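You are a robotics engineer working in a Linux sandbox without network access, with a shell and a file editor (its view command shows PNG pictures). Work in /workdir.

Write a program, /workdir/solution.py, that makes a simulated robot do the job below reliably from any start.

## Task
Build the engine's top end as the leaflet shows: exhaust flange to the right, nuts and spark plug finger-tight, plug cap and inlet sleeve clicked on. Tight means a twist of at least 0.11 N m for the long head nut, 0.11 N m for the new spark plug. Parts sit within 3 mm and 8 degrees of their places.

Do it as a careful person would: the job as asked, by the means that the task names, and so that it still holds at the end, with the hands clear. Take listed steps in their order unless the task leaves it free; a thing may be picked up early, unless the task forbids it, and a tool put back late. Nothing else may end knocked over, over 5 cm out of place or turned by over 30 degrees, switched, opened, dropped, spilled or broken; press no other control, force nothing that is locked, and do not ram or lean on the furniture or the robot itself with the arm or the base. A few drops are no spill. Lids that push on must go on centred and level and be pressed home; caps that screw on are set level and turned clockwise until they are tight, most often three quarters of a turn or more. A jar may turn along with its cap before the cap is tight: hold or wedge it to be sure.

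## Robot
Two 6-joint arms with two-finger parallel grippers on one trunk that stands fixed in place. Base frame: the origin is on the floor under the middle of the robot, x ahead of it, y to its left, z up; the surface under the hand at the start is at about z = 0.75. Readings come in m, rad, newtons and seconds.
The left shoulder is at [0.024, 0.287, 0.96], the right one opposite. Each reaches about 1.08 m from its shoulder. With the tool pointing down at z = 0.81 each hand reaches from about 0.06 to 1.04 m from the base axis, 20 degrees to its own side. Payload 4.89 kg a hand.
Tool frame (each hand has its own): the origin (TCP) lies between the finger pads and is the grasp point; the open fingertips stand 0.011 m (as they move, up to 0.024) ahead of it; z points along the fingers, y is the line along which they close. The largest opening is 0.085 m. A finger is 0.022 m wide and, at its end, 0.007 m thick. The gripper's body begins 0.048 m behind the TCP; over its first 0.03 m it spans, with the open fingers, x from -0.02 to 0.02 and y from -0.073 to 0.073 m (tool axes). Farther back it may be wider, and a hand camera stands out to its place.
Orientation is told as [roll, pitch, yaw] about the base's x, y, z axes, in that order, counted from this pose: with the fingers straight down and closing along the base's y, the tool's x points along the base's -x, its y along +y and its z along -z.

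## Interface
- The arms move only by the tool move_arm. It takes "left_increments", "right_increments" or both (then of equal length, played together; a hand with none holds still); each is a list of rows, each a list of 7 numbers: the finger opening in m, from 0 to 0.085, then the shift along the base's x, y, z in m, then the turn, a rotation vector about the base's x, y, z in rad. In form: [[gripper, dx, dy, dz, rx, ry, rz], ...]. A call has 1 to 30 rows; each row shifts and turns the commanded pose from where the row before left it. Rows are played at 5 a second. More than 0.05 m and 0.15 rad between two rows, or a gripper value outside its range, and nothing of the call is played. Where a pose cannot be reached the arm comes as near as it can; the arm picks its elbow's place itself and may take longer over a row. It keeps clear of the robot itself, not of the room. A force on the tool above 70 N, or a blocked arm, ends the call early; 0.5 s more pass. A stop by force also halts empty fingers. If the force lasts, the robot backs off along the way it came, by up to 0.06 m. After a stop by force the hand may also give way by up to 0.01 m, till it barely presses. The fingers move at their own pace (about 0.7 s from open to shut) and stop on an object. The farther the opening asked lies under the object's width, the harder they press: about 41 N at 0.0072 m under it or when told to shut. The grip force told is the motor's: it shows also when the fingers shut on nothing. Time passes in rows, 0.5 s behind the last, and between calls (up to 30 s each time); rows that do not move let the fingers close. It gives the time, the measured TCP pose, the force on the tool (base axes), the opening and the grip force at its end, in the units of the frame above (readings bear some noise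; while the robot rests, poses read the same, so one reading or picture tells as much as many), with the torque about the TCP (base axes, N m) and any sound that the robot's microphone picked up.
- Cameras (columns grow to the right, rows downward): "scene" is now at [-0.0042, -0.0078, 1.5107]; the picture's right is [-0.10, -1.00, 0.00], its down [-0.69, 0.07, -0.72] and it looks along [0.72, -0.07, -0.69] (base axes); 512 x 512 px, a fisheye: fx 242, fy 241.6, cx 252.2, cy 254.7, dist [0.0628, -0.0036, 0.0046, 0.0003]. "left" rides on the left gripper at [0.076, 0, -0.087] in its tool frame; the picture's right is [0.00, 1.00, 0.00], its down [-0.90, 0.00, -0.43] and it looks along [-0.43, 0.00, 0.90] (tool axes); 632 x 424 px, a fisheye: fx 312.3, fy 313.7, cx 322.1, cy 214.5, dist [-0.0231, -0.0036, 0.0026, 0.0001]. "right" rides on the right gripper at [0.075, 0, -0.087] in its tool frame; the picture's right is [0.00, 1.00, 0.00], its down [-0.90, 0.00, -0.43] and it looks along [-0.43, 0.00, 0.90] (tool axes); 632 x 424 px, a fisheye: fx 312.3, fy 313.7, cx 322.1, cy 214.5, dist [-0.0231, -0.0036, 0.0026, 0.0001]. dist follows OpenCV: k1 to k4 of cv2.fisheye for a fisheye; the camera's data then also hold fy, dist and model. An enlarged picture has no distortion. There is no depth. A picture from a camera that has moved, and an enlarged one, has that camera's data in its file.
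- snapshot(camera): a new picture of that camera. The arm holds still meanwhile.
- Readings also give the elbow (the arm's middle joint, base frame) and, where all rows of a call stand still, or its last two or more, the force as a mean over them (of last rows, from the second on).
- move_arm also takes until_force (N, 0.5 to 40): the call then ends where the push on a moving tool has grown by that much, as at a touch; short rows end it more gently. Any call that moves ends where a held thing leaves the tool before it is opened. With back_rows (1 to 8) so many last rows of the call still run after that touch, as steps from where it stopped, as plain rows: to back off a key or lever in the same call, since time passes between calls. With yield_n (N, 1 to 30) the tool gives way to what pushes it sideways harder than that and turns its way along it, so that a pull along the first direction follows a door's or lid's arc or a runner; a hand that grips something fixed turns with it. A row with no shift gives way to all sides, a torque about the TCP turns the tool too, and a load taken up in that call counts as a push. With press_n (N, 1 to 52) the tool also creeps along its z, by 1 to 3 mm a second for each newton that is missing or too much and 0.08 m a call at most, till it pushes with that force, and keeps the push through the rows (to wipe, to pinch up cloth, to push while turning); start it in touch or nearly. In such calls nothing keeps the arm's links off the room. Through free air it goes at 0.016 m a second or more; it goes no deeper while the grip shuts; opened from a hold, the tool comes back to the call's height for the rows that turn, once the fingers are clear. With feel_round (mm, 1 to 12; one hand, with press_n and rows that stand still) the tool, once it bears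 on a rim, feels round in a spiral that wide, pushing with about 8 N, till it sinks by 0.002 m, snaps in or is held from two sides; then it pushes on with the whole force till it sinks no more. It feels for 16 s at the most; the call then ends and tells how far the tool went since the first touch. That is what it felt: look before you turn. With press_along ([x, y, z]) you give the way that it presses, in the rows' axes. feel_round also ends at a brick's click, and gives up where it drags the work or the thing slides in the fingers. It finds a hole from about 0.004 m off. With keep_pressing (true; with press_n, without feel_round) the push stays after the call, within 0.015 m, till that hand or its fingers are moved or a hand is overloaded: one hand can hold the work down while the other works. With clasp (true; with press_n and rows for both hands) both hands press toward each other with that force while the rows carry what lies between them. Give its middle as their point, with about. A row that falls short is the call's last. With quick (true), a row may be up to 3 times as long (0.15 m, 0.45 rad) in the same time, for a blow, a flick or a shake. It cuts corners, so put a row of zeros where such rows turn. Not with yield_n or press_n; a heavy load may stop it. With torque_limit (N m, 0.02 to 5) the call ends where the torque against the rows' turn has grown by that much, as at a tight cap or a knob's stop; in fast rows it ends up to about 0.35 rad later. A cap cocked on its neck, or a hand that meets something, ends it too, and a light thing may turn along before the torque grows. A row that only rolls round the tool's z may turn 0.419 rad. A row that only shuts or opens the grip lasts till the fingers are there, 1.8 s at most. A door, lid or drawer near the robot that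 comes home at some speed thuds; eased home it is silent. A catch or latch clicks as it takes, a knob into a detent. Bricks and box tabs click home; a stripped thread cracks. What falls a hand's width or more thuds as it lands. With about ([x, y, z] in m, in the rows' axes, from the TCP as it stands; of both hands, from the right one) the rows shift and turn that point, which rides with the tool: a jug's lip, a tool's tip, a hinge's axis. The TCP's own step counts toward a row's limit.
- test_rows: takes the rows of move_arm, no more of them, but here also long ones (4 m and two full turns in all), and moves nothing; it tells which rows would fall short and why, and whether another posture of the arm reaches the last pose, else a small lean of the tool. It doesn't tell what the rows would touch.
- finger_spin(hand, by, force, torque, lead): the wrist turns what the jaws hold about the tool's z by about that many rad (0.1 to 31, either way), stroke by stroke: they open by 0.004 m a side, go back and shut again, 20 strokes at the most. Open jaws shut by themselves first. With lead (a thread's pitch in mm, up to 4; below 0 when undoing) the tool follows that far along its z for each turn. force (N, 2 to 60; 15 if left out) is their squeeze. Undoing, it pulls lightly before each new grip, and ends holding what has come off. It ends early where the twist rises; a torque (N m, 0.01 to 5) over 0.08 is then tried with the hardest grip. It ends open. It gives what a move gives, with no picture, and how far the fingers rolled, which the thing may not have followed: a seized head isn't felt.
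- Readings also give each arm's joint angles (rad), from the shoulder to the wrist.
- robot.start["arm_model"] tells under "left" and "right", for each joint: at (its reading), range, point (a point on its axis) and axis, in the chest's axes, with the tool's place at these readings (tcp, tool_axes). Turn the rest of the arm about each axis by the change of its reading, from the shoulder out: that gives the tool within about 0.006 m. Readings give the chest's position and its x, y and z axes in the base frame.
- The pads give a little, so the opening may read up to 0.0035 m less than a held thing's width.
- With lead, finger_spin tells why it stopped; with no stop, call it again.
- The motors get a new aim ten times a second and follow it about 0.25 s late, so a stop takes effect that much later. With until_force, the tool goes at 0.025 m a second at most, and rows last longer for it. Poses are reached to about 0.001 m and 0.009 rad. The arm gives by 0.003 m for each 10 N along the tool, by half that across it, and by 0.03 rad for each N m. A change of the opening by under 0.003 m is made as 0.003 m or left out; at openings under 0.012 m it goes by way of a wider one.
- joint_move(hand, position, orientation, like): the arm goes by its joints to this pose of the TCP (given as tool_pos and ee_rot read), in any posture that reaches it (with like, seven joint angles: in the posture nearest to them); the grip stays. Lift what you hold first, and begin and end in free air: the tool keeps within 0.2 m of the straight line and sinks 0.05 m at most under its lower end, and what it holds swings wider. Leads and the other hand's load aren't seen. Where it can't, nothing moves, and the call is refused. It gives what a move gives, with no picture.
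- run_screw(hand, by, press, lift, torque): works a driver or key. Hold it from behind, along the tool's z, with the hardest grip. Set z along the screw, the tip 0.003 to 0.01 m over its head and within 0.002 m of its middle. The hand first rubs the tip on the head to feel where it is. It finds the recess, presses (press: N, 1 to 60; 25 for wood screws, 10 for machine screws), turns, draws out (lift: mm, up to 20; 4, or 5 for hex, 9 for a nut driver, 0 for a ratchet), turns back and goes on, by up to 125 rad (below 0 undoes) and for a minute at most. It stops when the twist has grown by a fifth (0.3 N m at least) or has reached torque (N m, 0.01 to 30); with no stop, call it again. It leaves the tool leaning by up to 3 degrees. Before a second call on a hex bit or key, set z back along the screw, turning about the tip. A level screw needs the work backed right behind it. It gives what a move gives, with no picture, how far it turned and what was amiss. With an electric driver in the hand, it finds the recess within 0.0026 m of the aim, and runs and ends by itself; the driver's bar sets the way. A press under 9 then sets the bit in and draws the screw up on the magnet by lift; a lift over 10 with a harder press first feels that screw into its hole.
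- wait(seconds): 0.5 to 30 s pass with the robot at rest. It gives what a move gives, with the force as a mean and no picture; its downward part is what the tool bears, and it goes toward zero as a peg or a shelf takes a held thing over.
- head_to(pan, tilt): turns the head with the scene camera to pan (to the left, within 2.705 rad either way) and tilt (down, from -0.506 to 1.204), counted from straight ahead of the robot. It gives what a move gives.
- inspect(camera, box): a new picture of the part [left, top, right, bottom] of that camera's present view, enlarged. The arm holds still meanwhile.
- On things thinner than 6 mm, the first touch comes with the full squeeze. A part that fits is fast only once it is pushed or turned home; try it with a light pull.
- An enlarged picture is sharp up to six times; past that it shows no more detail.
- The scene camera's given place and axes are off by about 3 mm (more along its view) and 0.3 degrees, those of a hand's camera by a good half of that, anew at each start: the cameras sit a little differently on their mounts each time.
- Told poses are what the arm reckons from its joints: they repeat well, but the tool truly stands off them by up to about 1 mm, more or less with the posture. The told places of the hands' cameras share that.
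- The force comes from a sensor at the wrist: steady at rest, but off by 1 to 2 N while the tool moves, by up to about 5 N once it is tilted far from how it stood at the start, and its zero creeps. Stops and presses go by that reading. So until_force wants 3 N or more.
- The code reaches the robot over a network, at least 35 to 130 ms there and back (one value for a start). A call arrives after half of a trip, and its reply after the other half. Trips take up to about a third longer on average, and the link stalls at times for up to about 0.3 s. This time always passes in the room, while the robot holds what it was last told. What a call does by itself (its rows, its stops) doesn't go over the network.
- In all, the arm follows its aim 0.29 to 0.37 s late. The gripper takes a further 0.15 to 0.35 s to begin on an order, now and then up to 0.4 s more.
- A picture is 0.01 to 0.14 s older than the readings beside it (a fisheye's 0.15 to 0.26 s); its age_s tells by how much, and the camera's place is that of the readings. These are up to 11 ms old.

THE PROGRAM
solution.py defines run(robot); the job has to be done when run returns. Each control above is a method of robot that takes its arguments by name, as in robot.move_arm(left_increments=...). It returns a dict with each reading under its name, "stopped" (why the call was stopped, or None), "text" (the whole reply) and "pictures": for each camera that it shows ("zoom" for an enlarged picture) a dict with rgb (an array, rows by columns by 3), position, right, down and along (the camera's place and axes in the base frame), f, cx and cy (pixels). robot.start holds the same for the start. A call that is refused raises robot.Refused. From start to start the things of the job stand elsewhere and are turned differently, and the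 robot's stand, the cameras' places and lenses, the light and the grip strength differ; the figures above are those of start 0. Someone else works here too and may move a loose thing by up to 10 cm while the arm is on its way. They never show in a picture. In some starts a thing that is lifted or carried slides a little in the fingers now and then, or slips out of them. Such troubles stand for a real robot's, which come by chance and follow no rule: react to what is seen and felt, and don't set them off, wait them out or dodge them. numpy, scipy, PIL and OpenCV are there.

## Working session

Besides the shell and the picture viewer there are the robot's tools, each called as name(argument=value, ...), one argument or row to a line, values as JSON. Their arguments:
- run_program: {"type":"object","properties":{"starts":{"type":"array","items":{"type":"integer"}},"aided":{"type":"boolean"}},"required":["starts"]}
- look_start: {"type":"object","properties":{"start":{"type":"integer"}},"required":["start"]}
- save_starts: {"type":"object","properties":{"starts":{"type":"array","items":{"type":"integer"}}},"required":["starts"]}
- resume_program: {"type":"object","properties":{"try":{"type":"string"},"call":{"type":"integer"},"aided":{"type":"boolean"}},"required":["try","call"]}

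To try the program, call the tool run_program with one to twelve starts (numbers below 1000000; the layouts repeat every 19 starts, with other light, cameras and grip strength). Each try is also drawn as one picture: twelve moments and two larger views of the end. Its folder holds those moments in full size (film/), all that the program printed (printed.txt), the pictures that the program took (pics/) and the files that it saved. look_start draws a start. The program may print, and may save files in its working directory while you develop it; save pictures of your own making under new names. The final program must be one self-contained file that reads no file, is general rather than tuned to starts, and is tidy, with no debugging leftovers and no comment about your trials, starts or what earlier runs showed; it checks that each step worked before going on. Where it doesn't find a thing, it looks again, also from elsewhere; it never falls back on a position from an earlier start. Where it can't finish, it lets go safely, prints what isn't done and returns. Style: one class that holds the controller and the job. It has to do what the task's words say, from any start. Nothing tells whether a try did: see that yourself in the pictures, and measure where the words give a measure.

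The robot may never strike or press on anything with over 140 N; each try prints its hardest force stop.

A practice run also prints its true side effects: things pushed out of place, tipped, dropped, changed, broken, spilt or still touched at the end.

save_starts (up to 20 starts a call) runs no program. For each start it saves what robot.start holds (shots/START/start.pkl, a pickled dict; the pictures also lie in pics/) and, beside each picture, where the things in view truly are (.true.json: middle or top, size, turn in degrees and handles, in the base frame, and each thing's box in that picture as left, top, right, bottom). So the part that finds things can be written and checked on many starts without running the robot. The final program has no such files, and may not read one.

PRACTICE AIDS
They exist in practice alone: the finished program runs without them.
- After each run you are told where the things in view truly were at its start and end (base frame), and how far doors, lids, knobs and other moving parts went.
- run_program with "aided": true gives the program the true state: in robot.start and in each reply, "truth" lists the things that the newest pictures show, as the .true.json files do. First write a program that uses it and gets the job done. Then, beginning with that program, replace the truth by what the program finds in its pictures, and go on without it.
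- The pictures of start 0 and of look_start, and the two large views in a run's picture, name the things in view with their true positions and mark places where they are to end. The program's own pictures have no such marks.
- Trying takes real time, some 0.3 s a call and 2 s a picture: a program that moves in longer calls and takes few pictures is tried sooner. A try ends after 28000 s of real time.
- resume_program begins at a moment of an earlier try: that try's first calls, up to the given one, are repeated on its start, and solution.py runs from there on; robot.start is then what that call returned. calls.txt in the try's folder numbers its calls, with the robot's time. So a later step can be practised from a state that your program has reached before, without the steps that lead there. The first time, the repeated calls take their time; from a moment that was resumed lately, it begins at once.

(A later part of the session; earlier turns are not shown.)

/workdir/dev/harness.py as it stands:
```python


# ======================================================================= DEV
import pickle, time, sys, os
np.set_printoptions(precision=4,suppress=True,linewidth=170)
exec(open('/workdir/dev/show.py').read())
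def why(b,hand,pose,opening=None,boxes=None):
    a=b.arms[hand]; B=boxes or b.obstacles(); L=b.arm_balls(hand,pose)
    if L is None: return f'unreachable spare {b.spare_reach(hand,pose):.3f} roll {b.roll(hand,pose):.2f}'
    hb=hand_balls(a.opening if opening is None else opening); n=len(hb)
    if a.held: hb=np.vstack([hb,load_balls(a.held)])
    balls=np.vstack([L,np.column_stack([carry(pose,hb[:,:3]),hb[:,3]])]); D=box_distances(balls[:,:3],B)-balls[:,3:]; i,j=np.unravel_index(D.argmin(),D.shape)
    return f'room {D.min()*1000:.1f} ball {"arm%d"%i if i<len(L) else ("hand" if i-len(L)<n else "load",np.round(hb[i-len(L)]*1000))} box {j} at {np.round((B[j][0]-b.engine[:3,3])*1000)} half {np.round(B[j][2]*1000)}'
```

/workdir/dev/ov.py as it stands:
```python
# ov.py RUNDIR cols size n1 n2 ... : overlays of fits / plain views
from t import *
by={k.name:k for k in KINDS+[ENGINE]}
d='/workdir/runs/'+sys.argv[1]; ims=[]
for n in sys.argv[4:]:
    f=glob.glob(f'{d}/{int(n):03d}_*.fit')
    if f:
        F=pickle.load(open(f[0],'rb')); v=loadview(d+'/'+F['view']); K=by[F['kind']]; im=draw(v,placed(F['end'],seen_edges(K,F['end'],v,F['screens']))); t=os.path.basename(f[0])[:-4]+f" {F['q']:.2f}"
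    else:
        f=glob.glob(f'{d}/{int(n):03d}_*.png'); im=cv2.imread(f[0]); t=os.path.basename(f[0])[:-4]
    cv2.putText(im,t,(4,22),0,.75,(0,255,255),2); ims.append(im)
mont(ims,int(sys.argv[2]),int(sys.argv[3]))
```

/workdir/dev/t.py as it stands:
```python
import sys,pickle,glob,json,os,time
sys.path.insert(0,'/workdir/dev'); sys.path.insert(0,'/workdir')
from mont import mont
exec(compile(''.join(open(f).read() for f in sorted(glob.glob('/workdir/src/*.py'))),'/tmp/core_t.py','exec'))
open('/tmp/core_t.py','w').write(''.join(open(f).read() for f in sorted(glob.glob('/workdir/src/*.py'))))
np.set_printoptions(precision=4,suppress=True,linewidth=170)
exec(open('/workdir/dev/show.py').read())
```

```bash
cd /workdir && python3 dev/ov.py 035_start30 3 600 118 119 120 121 123 133; sed -n 290,312p runs/035_start31/printed.txt | cut -c1-200; echo; sed -n 340,362p runs/035_start33/printed.txt | cut -c1-200
```

```text
    fit 224_nut_measure q 0.06 d [0.5 0.3 0. ] t [-0.  0.  0.]
    stock 225 at [ -57. -267.] + capL[57, -214]1.5 nut[51, -146]1.0 - cap[52, -214]1.4
    fit 226_nut_measure q 0.73 d [-0.1  0.1  0.9] t [-0.9  0.   0. ]
  pick long head nut right at [ -56.7 -268.5    6.4] lean 30 w 15/24 cost 1.1 -> (array([ -70.2, -219.9,    0. ]), '')
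    fit 227_nut_measure q 0.70 d [-0.  -0.  -0.7] t [0.2 0.  0. ]
 893.0 #359 r until_force=6: tcp [ -68.4 -266.3   27.5] F [-0.9  0.4 -0.4] gap 24.5/0.0 
 895.8 #361 r jaws 3.0: tcp [ -68.3 -266.3   27.4] F [-0.8  0.3 -0.3] gap 15.0/38.2 
 897.4 #362 r : tcp [ -67.5 -266.4   55.2] part [ -43.4 -270.6   34.2] F [-0.7  0.2 -0.4] gap 2.4/0.0 stopped in row 5 (right hand): the held thing left the tool
Trying again: the right arm stopped in row 5 (right hand): the held thing left the tool; the commanded pose is now the measured one.
 900.2 #364 r jaws 18.0: tcp [ -67.6 -266.4   55. ] part [ -43.5 -270.6   34. ] F [-0.8  0.2 -0.6] gap 17.7/0.1 
    stock 228 at [  51. -146.] + cap[53, -215]1.7 - capL[57, -214]1.5 nut[51, -146]1.0
    fit 229_nut_measure q 0.02 d [0. 0. 0.] t [-0.  0. -0.]
    stock 230 at [  20. -108.] + -
    fit 231_nut_measure q 0.78 d [-0.1 -0.3 -1. ] t [2. 0. 0.]
  pick long head nut right at [  18.7 -108.7    6.4] lean 25 w 15/24 cost 1.4 -> (array([ -30.2, -220. ,    0. ]), '')
    fit 232_nut_measure q 0.78 d [-0.1 -0.7 -0.3] t [1.2 0.  0. ]
 920.8 #375 r until_force=6: tcp [  16.1 -118.3   27.4] F [0.  1.2 0.6] gap 24.5/0.1 
 923.6 #377 r jaws 3.0: tcp [  16.2 -118.3   27.5] F [0.3 1.4 0.7] gap 15.0/38.0 
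    fit 233_nut_check_grip q 0.65 d [0.2 0.2 0.2] t [ 0. -0. -0.]
    fit 234_nut_check_grip q 0.72 d [ 0.2 -0.4  0.3] t [-0. -0.  0.]
 938.4 #384 r until_force=3: tcp [ -30.  -241.4   20.9] part [ -30.2 -219.8   -1.2] F [0.5 1.9 2.3] gap 15.0/37.4 stopped in row 9 (right hand): FORCE
 941.4 #386 r jaws 20.0: tcp [ -30.1 -241.3   22. ] part [ -30.3 -219.7   -0.1] F [0.6 2.3 1.3] gap 20.1/0.1 
    stock 235 at [ -30. -220.] + nutL[-64, -257]2.1 -

===== 13 long head nut
    stock 196 at [  62. -115.] + -
    fit 197_nut_measure q 0.81 d [-0.1 -0.6  0.6] t [0. 0. 0.]
  pick long head nut right at [  64.2 -115.1    6.4] lean 0 w 15/24 cost 2.3 -> (array([ 102. , -160. ,    6.5]), 'L')
    fit 198_nut_measure q 0.67 d [-0.1 -0.6  0.5] t [ 0.3 -0.   0. ]
1323.3 #451 r until_force=6: tcp [  64.2 -115.1   28.5] F [-1.3 -1.1  2.3] gap 24.4/0.1 
1327.0 #453 r jaws 3.0: tcp [  65.  -115.1   32.8] F [0.2 0.5 8.2] gap 10.0/21.4 
1329.4 #454 r : tcp [  63.7 -115.1   56.7] part [  73.6 -118.8   30.2] F [-0.8 -0.6  0.4] gap 0.0/0.1 stopped in row 5 (right hand): the held thing left the tool
Trying again: the right arm stopped in row 5 (right hand): the held thing left the tool; the commanded pose is now the measured one.
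1332.2 #456 r jaws 18.0: tcp [  63.7 -115.1   56.7] part [  73.6 -118.8   30.2] F [-0.7 -0.8  0.1] gap 18.0/0.2 
    stock 199 at [  74. -119.] + nutL[61, -127]2.0 -
    stock 200 at [  61. -127.] + -
    fit 201_nut_measure q 0.67 d [-0.1  0.1 -0.6] t [ 0.7  0.  -0. ]
  pick long head nut right at [  58.2 -127.6    6.4] lean 25 w 15/24 cost 2.2 -> (array([  90., -160.,    0.]), '')
    fit 202_nut_measure q 0.72 d [-0.1  0.2 -0.6] t [-0.4  0.  -0. ]
1354.8 #467 r until_force=6: tcp [  67.7 -130.2   28. ] F [-0.7 -1.1  0.6] gap 23.6/0.0 
1357.8 #469 r jaws 3.0: tcp [  67.7 -130.1   28.2] F [-1.1 -0.9  0.9] gap 15.2/31.5 
    fit 203_nut_check_grip q 0.66 d [-0.  -0.7  0. ] t [-0.   0.6  0. ]
    fit 204_nut_check_grip q 0.69 d [0.2 0.  0.2] t [0.  0.1 0. ]
1376.4 #476 r until_force=3: tcp [  90.9 -182.3   20.9] part [  90.6 -160.2   -1.5] F [-1.5  0.7  3. ] gap 15.2/31.9 stopped in row 10 (right hand): FORCE
1379.3 #478 r jaws 20.2: tcp [  91.  -182.3   21.9] part [  90.7 -160.3   -0.5] F [-1.7  0.7  2.5] gap 20.0/0.0 
    stock 205 at [  90. -160.] + -
    fit 206_nut_measure q 0.50 d [ 0.5 -0.1  0. ] t [ 0.   0.  -0.1]
```

View /tmp/m.png

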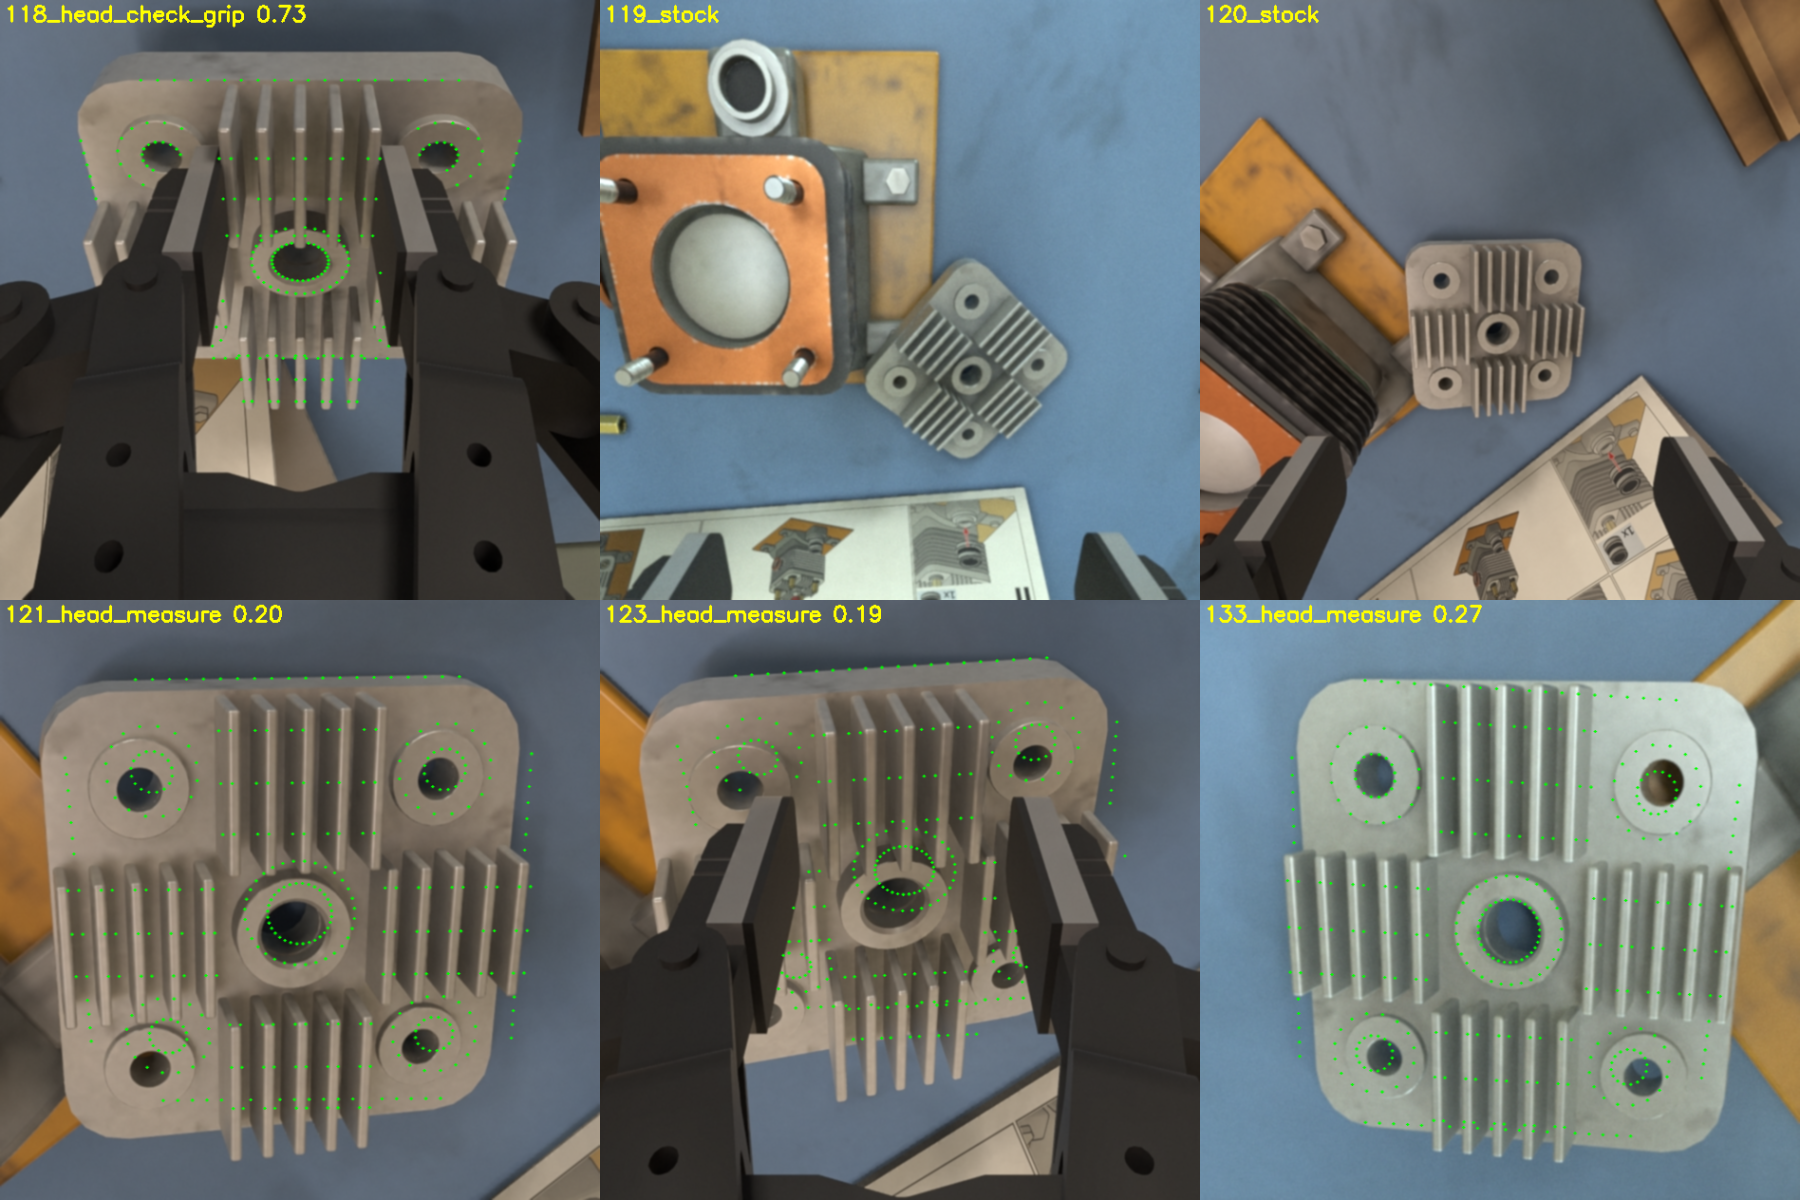

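```bash
cd /workdir; wc -l src/*.py; cat build.sh
```

```text
    44 src/0_head.py
   238 src/a_geo.py
    85 src/b_space.py
   350 src/c1_kinds.py
   190 src/c2_find.py
   294 src/d_control.py
    75 src/e1_station.py
    74 src/e2_survey.py
   110 src/f_plan.py
   181 src/g_handle.py
   279 src/h_fit.py
  1920 total
#!/bin/bash
# build.sh            -> final solution.py
# build.sh dev/x.py   -> solution.py = sources + dev harness + xbase + x.py
cd /workdir
cat src/*.py > /tmp/core.py
if [ -n "$1" ]; then cat /tmp/core.py dev/harness.py dev/xbase.py "$1" > solution.py; else cp /tmp/core.py solution.py; fi
python3 -m py_compile solution.py && wc -l solution.py
```

```bash
cd /workdir; cat src/0_head.py src/a_geo.py src/b_space.py
```

```text
"""Builds the top end of the engine with two arms, guided by the cameras and by touch.

Every part has an edge model. A part is found by matching its model in a plan view, measured by
fitting the model to close pictures, measured again in the fingers, put in its place under a force
guard, and looked at once more before the next step. Lengths are metres; MM marks millimetres.
"""
import itertools
import re
from types import SimpleNamespace

import cv2
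import numpy as np
from scipy.spatial.transform import Rotation

MM = 0.001
UP = np.array([0.0, 0.0, 1.0])
HANDS = ("left", "right")
BENCH_HEIGHT = 0.75
WIDE_OPEN = 0.085
ROLL_LIMIT = 2.95
FAINT_EDGE = 0.02
EDGE_NOISE = 0.5 * MM
FAIR_FIT = 0.3
SEATED_FIT = 0.42
GOOD_FIT = 0.55
QUARTERS = [(1, 1), (-1, 1), (-1, -1), (1, -1)]
PICK_PLAY = 9 * MM
RELEASE_PLAY = 5 * MM
HOVER = 22 * MM
THREAD_PITCH = 1.25
FINGER_TIGHT = 0.2
TIGHT_ENOUGH = 0.15
PRESSING = 22.0
ATTEMPTS = 10


class Setback(Exception):
    """A step went wrong in a way that another attempt may put right."""


class Unfinished(Exception):
    """The job cannot go on."""


# ---------------------------------------------------------------- geometry

def unit(v):
    v = np.asarray(v, float)
    return v / np.maximum(np.linalg.norm(v, axis=-1, keepdims=True), 1e-12)


def wrap(angle, period=2 * np.pi):
    return (angle + period / 2) % period - period / 2


def heading(angle):
    return np.array([np.cos(angle), np.sin(angle), 0.0])


def turn(vector):
    return cv2.Rodrigues(np.asarray(vector, float))[0]


def turn_between(a, b):
    """The rotation vector that takes orientation a to orientation b."""
    return Rotation.from_matrix(b @ a.T).as_rotvec()


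def angle_between(a, b):
    return float(np.arccos(np.clip(unit(a) @ unit(b), -1, 1)))


def swing(a, b):
    """The shortest rotation vector from direction a to direction b."""
    return unit(np.cross(a, b)) * angle_between(a, b)


def frame(position=(0, 0, 0), axes=np.eye(3)):
    pose = np.eye(4)
    pose[:3, :3], pose[:3, 3] = axes, position
    return pose


def upright(position, yaw=0.0):
    return frame(position, turn(UP * yaw))


def lying(position, yaw):
    """A pose whose z axis lies level along the heading, with its x axis up."""
    along = heading(yaw)
    return frame(position, np.column_stack([UP, np.cross(along, UP), along]))


def downward(position, yaw=0.0, lean=0.0):
    """A tool pose with the camera on the side of the heading; lean tips the hand to that side."""
    return frame(position, turn(UP * yaw) @ turn([0, lean, 0]) @ np.diag([1.0, -1.0, -1.0]))


def shifted(pose, by):
    return frame(pose[:3, 3] + by, pose[:3, :3])


def carry(pose, points):
    return np.asarray(points, float) @ pose[:3, :3].T + pose[:3, 3]


def yaw_of(pose):
    return float(np.arctan2(pose[1, 0], pose[0, 0]))


def inverse(pose):
    return frame(-pose[:3, :3].T @ pose[:3, 3], pose[:3, :3].T)


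# ---------------------------------------------------------------- pictures

def make_view(picture):
    axes = np.column_stack([picture["right"], picture["down"], picture["along"]])
    return SimpleNamespace(
        image=cv2.GaussianBlur(picture["rgb"].astype(np.float32) / 255, (0, 0), 0.7),
        pose=frame(picture["position"], Rotation.from_matrix(axes).as_matrix()), dist=picture.get("dist"), fingers=[],
        focal=np.array([picture["f"], picture.get("fy", picture["f"])]), centre=np.array([picture["cx"], picture["cy"]]))


def remounted(view, change):
    """The view as it would be with the lens shifted and turned on its mount."""
    return SimpleNamespace(**{**vars(view), "pose": view.lens @ change @ inverse(view.lens) @ view.pose})


def project(view, points):
    local = (np.asarray(points, float) - view.pose[:3, 3]) @ view.pose[:3, :3]
    if view.dist is None:
        scale = 1 / np.maximum(local[..., 2], 1e-3)
    else:
        radius = np.maximum(np.hypot(local[..., 0], local[..., 1]), 1e-9)
        angle = np.arctan2(radius, local[..., 2])
        scale = angle * np.polyval([*view.dist[::-1], 1], angle ** 2) / radius
    return local[..., :2] * scale[..., None] * view.focal + view.centre


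def sample(view, pixels):
    """Colours at an array (rows, columns, 2) of pixel places; NaN outside the picture."""
    pixels = np.clip(pixels, -9, 9999).astype(np.float32)
    return cv2.remap(view.image, pixels[..., 0], pixels[..., 1], cv2.INTER_LINEAR,
                     borderMode=cv2.BORDER_CONSTANT, borderValue=(np.nan,) * 3)


def in_picture(view, points):
    pixels = project(view, points)
    return ((pixels > 2) & (pixels < np.array(view.image.shape[1::-1]) - 3)).all(-1)


def plan_grid(pose, half, step):
    """Points of a square patch in the xy plane of a pose; rows run along x, columns along y."""
    count = int(round(half / step))
    line = np.arange(-count, count + 1) * step
    x, y = np.meshgrid(line, line, indexing="ij")
    return carry(pose, np.stack([x, y, np.zeros_like(x)], -1))


# ---------------------------------------------------------------- edge models
# An edge set has rows of (point, tangent, shade). Shade +1 or -1 asks for the brighter side to
# lie right or left of the tangent as the camera sees it; 0 takes either.

def ring(radius, z=0.0, x=0.0, y=0.0, shade=0, count=32, arc=(0, 2 * np.pi)):
    """A circle about z; seen from above, shade +1 means brighter outside."""
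    a = arc[0] + (np.arange(count) + 0.5) * (arc[1] - arc[0]) / count
    c, s, one = np.cos(a), np.sin(a), np.ones(count)
    return np.column_stack([x + radius * c, y + radius * s, z * one, -s, c, 0 * one, shade * one])


def line(a, b, shade=0, count=12):
    a, b = np.asarray(a, float), np.asarray(b, float)
    points = a + np.outer((np.arange(count) + 0.5) / count, b - a)
    return np.column_stack([points, np.tile([*unit(b - a), shade], (count, 1))])


def outline(corners, z, shade=0, count=12, trim=0.0):
    """The sides of a polygon given counter-clockwise, each cut short by trim at both ends."""
    corners = np.column_stack([corners, np.full(len(corners), z)])
    return np.vstack([line(a + trim * unit(b - a), b - trim * unit(b - a), shade, count)
                      for a, b in zip(corners, np.roll(corners, -1, 0))])


def flanks(eye, radius, low, high, x=0.0, y=0.0, shade=0, count=10):
    """The two outlines of a cylinder along z as seen from eye; shade +1 means brighter outside."""
    bearing = np.arctan2(eye[1] - y, eye[0] - x)
    spread = np.arccos(radius / max(np.hypot(eye[0] - x, eye[1] - y), 1.5 * radius))
    right, left = ([x + radius * np.cos(a), y + radius * np.sin(a)] for a in (bearing + spread, bearing - spread))
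    return np.vstack([line([*right, low], [*right, high], shade, count), line([*left, high], [*left, low], shade, count)])


def placed(pose, edges):
    return np.column_stack([carry(pose, edges[:, :3]), edges[:, 3:6] @ pose[:3, :3].T, edges[:, 6]])


def edge_pixels(view, edges):
    """Where edges fall in a picture, their normals there, and pixels per metre at each."""
    at = project(view, edges[:, :3])
    along = unit(project(view, edges[:, :3] + 1e-4 * edges[:, 3:6]) - at)
    scale = view.focal[0] / np.linalg.norm(edges[:, :3] - view.pose[:3, 3], axis=1)
    return at, np.column_stack([-along[:, 1], along[:, 0]]), scale


def edge_contrast(view, at, normal, shade, offsets):
    """The step in colour across each edge at offsets (pixels) along its normal."""
    along = np.column_stack([normal[:, 1], -normal[:, 0]])
    places = at[:, None] + offsets[..., None] * normal[:, None]
    step = sum(sample(view, places + normal[:, None] + k * along[:, None])
               - sample(view, places - normal[:, None] + k * along[:, None]) for k in (-1.5, 0, 1.5)) / 3
    size = np.nan_to_num(np.linalg.norm(step, axis=-1))
    return np.where(step.sum(-1) * shade[:, None] < 0, 0, size)


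def find_edges(view, edges, reach):
    """For each model edge: the nearest clear picture edge within reach, its normal and a weight."""
    at, normal, scale = edge_pixels(view, edges)
    span = np.maximum(reach * scale, 1.5)
    offsets = np.arange(-int(span.max() + 1.5), int(span.max() + 1.5) + 1, dtype=float)
    size = edge_contrast(view, at, normal, edges[:, 6], offsets)
    before, middle, after = size[:, :-2], size[:, 1:-1], size[:, 2:]
    nearness = np.exp(-0.5 * (offsets[1:-1] / span[:, None] / 0.7) ** 2) * (abs(offsets[1:-1]) <= span[:, None] + 0.5)
    merit = np.sqrt(middle) * nearness * ((middle >= before) & (middle > after))
    rows, best = np.arange(len(at)), merit.argmax(1)
    b, m, a = before[rows, best], middle[rows, best], after[rows, best]
    offset = offsets[1:-1][best] + np.clip(0.5 * (a - b) / np.maximum(2 * m - a - b, 1e-6), -0.5, 0.5)
    weight = np.clip((m - FAINT_EDGE) / (3 * FAINT_EDGE), 0, 1) * (merit[rows, best] > 0)
    return at + offset[:, None] * normal, normal / scale[:, None], weight


def linearise(scene, values, spread, targets):
    """How far each edge lies from its target along the normal, and how that grows with each value."""
    def misses(trial):
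        return np.concatenate([((project(view, edges[:, :3]) - target) * normal).sum(1)
                               for (view, edges), (target, normal, *_) in zip(scene(trial), targets)])

    miss = misses(values)
    return miss, np.column_stack([(misses(values + 1e-3 * nudge) - miss) / 1e-3 for nudge in np.diag(spread)])


def sweep_edges(scene, spread):
    """Try thousands of values within the spread and give those at which most edges show."""
    pairs = scene(0 * spread)
    pixels = [edge_pixels(view, edges) for view, edges in pairs]
    _, slope = linearise(scene, 0 * spread, spread, [(at, normal / scale[:, None]) for at, normal, scale in pixels])
    size = np.sqrt(np.mean((slope ** 2).sum(1)))
    step = max(0.1 * MM, size / 30)
    offsets = np.arange(-120, 121) * step
    shown = np.vstack([edge_contrast(view, at, normal, edges[:, 6], np.outer(scale, offsets))
                       for (view, edges), (at, normal, scale) in zip(pairs, pixels)])
    shown = np.tanh(shown / (5 * FAINT_EDGE)).astype(np.float32)
    dice = np.random.default_rng(0)
    rows = dice.permutation(len(slope))[:400]
    trials = dice.normal(size=(3000, len(spread)))
    for blur, width in ((0.15, 0.3), (0.08, 0.12), (0.04, 0.05), (0.02, 0)):
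        table = cv2.GaussianBlur(shown[rows], (41, 1), max(blur * size / step, 0.5))
        columns = np.clip(np.rint(trials @ slope[rows].T / step).astype(int) + 120, 0, 240)
        scores = table[np.arange(len(rows)), columns].mean(1) - 0.004 * (trials ** 2).sum(1)
        trials = np.repeat(trials[np.argsort(-scores)[:60]], 25, axis=0)
        trials += width * dice.normal(size=trials.shape)
    return trials[0] * spread


def fit_edges(scene, spread, reaches, sweep=True):
    """Find the values that lay a model's edges on the pictures' edges.

    scene(values) lists (view, edges); spread says how far each value may stray from zero.
    Gives the values and the share of the edges that then have a picture edge close by.
    """
    spread = np.maximum(spread, 1e-7)
    values = sweep_edges(scene, spread) if sweep else 0 * spread
    for reach in np.array(reaches) * MM:
        found = [find_edges(view, edges, reach) for view, edges in scene(values)]
        weight = np.concatenate([w for _, _, w in found])
        miss, slope = linearise(scene, values, spread, found)
        step = np.zeros(len(spread))
        for width in (reach, reach / 2, reach / 3, reach / 3):
            trust = weight / (1 + ((miss + slope @ step) / width) ** 2) ** 2 / EDGE_NOISE ** 2
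            step = -np.linalg.solve(slope.T @ (slope * trust[:, None]) + np.eye(len(spread)),
                                    slope.T @ (trust * miss) + values / spread)
        values = values + step * spread
    return values, float(np.mean((abs(miss + slope @ step) < 0.6 * reach) * np.minimum(2 * weight, 1)))


# ---------------------------------------------------------------- room for the hand

def box(pose, low, high, corner=0.0):
    """A box between two corners (mm) in a pose, its upright edges rounded by corner."""
    low, high = np.array(low) * MM, np.array(high) * MM
    return carry(pose, (low + high) / 2), pose[:3, :3], (high - low) / 2, corner * MM


def box_distances(points, boxes):
    """Signed distances, points by boxes."""
    def outside(a, b):
        return np.hypot(np.maximum(a, 0), np.maximum(b, 0)) + np.minimum(np.maximum(a, b), 0)

    middle, axes, half, corner = (np.array(column) for column in zip(*boxes))
    x, y, z = (abs((points[None] - middle[:, None]) @ axes) - half[:, None]).T
    return outside(outside(x + corner, y + corner) - corner, z)


def hidden(points, eye, boxes):
    """Which points the boxes, taken with square corners, hide from an eye."""
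    covered = np.zeros(len(points), bool)
    for middle, axes, half, _ in boxes:
        start, way = (eye - middle) @ axes, (points - eye) @ axes + 1e-12
        a, b = (-half - start) / way, (half - start) / way
        covered |= np.maximum(np.minimum(a, b).max(1), 0) < np.minimum(np.maximum(a, b).min(1), 0.998)
    return covered


def clearance(balls, boxes):
    return float((box_distances(balls[:, :3], boxes) - balls[:, 3:]).min())


def tip_reach(opening):
    """How far the fingertips stand ahead of the TCP."""
    return float(np.interp(opening / MM, [0, 12, 25, 40, 60, 85], [24.3, 24.3, 23.8, 22.5, 18.7, 11.0])) * MM


def lowest_tip(tool):
    """The height of the fingertips' lowest corner."""
    return carry(tool, [[x, 0, tip_reach(0.02)] for x in (-0.011, 0.011)])[:, 2].min()


def hand_balls(opening):
    """The gripper with its camera as balls (x, y, z, radius) in the tool frame."""
    half, tip = opening / 2 / MM, tip_reach(opening) / MM
    balls = [(0, 0, -118, 39), (0, 0, -155, 39), (0, 0, -195, 41), (-42, 0, -92, 17), (-42, 0, -108, 17),
             (82, 0, -97, 21), (55, 0, -114, 10), (0, 0, -68, 22)]
    for side in (-1, 1):
        for x in (-7.5, 0, 7.5):
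            balls += [(x, side * (half + 3.5), tip - back, 3.5) for back in (3.5, 9, 16, 24, 32)]
        for x in (-5, 5):
            balls += [(x, side * (half + 7), tip - back, 6.5) for back in (12, 22, 32)]
            balls += [(x, side * (half + out), tip - 45, 10) for out in (9, 22)]
            balls += [(x, side * (half / 2 + 38), tip / 2 - 57, 11), (x, side * 64, -68 - half / 3, 11)]
        balls += [(0, side * 20, -48, 20), (0, side * 30, -80, 21)]
    return np.array(balls) * MM


def finger_boxes(tool, opening):
    """The fingers and their links, for what they hide from the camera."""
    half, tip = opening / 2 / MM, tip_reach(opening) / MM
    return [box(tool, (-x, min(side * inner, side * outer), tip - far), (x, max(side * inner, side * outer), tip - near))
            for side in (-1, 1) for x, inner, outer, near, far in
            ((11.5, half + 0.6, half + 8, 0, 40), (9, half + 6, half + 14, 5, 40), (20, half + 1, half + 50, 36, 110))]


def finger_edges(opening):
    """The borders of the grey strip that each finger shows the camera, in the tool frame."""
    half, tip = opening / 2 / MM, tip_reach(opening) / MM
    found = []
    for side in (-1, 1):
        inner, outer = side * (half + 1.4), side * (half + 6.5)
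        found += [line([11, inner, tip - 36], [11, inner, tip - 6], side, 40),
                  line([11, outer, tip - 16], [11, outer, tip - 36], side, 40),
                  line([11, outer - side, tip - 37.4], [11, inner + side, tip - 37.4], side, 60)]
    return np.vstack(found) * [MM, MM, MM, 1, 1, 1, 1]


def unhidden(edges, eye, inside):
    """The edges from which the way to the eye does not pass through a solid."""
    steps = np.geomspace(0.8, 130, 36) * MM
    points = edges[:, None, :3] + unit(eye - edges[:, :3])[:, None] * steps[:, None]
    return edges[~inside(points.reshape(-1, 3)).reshape(len(edges), -1).any(1)]
```

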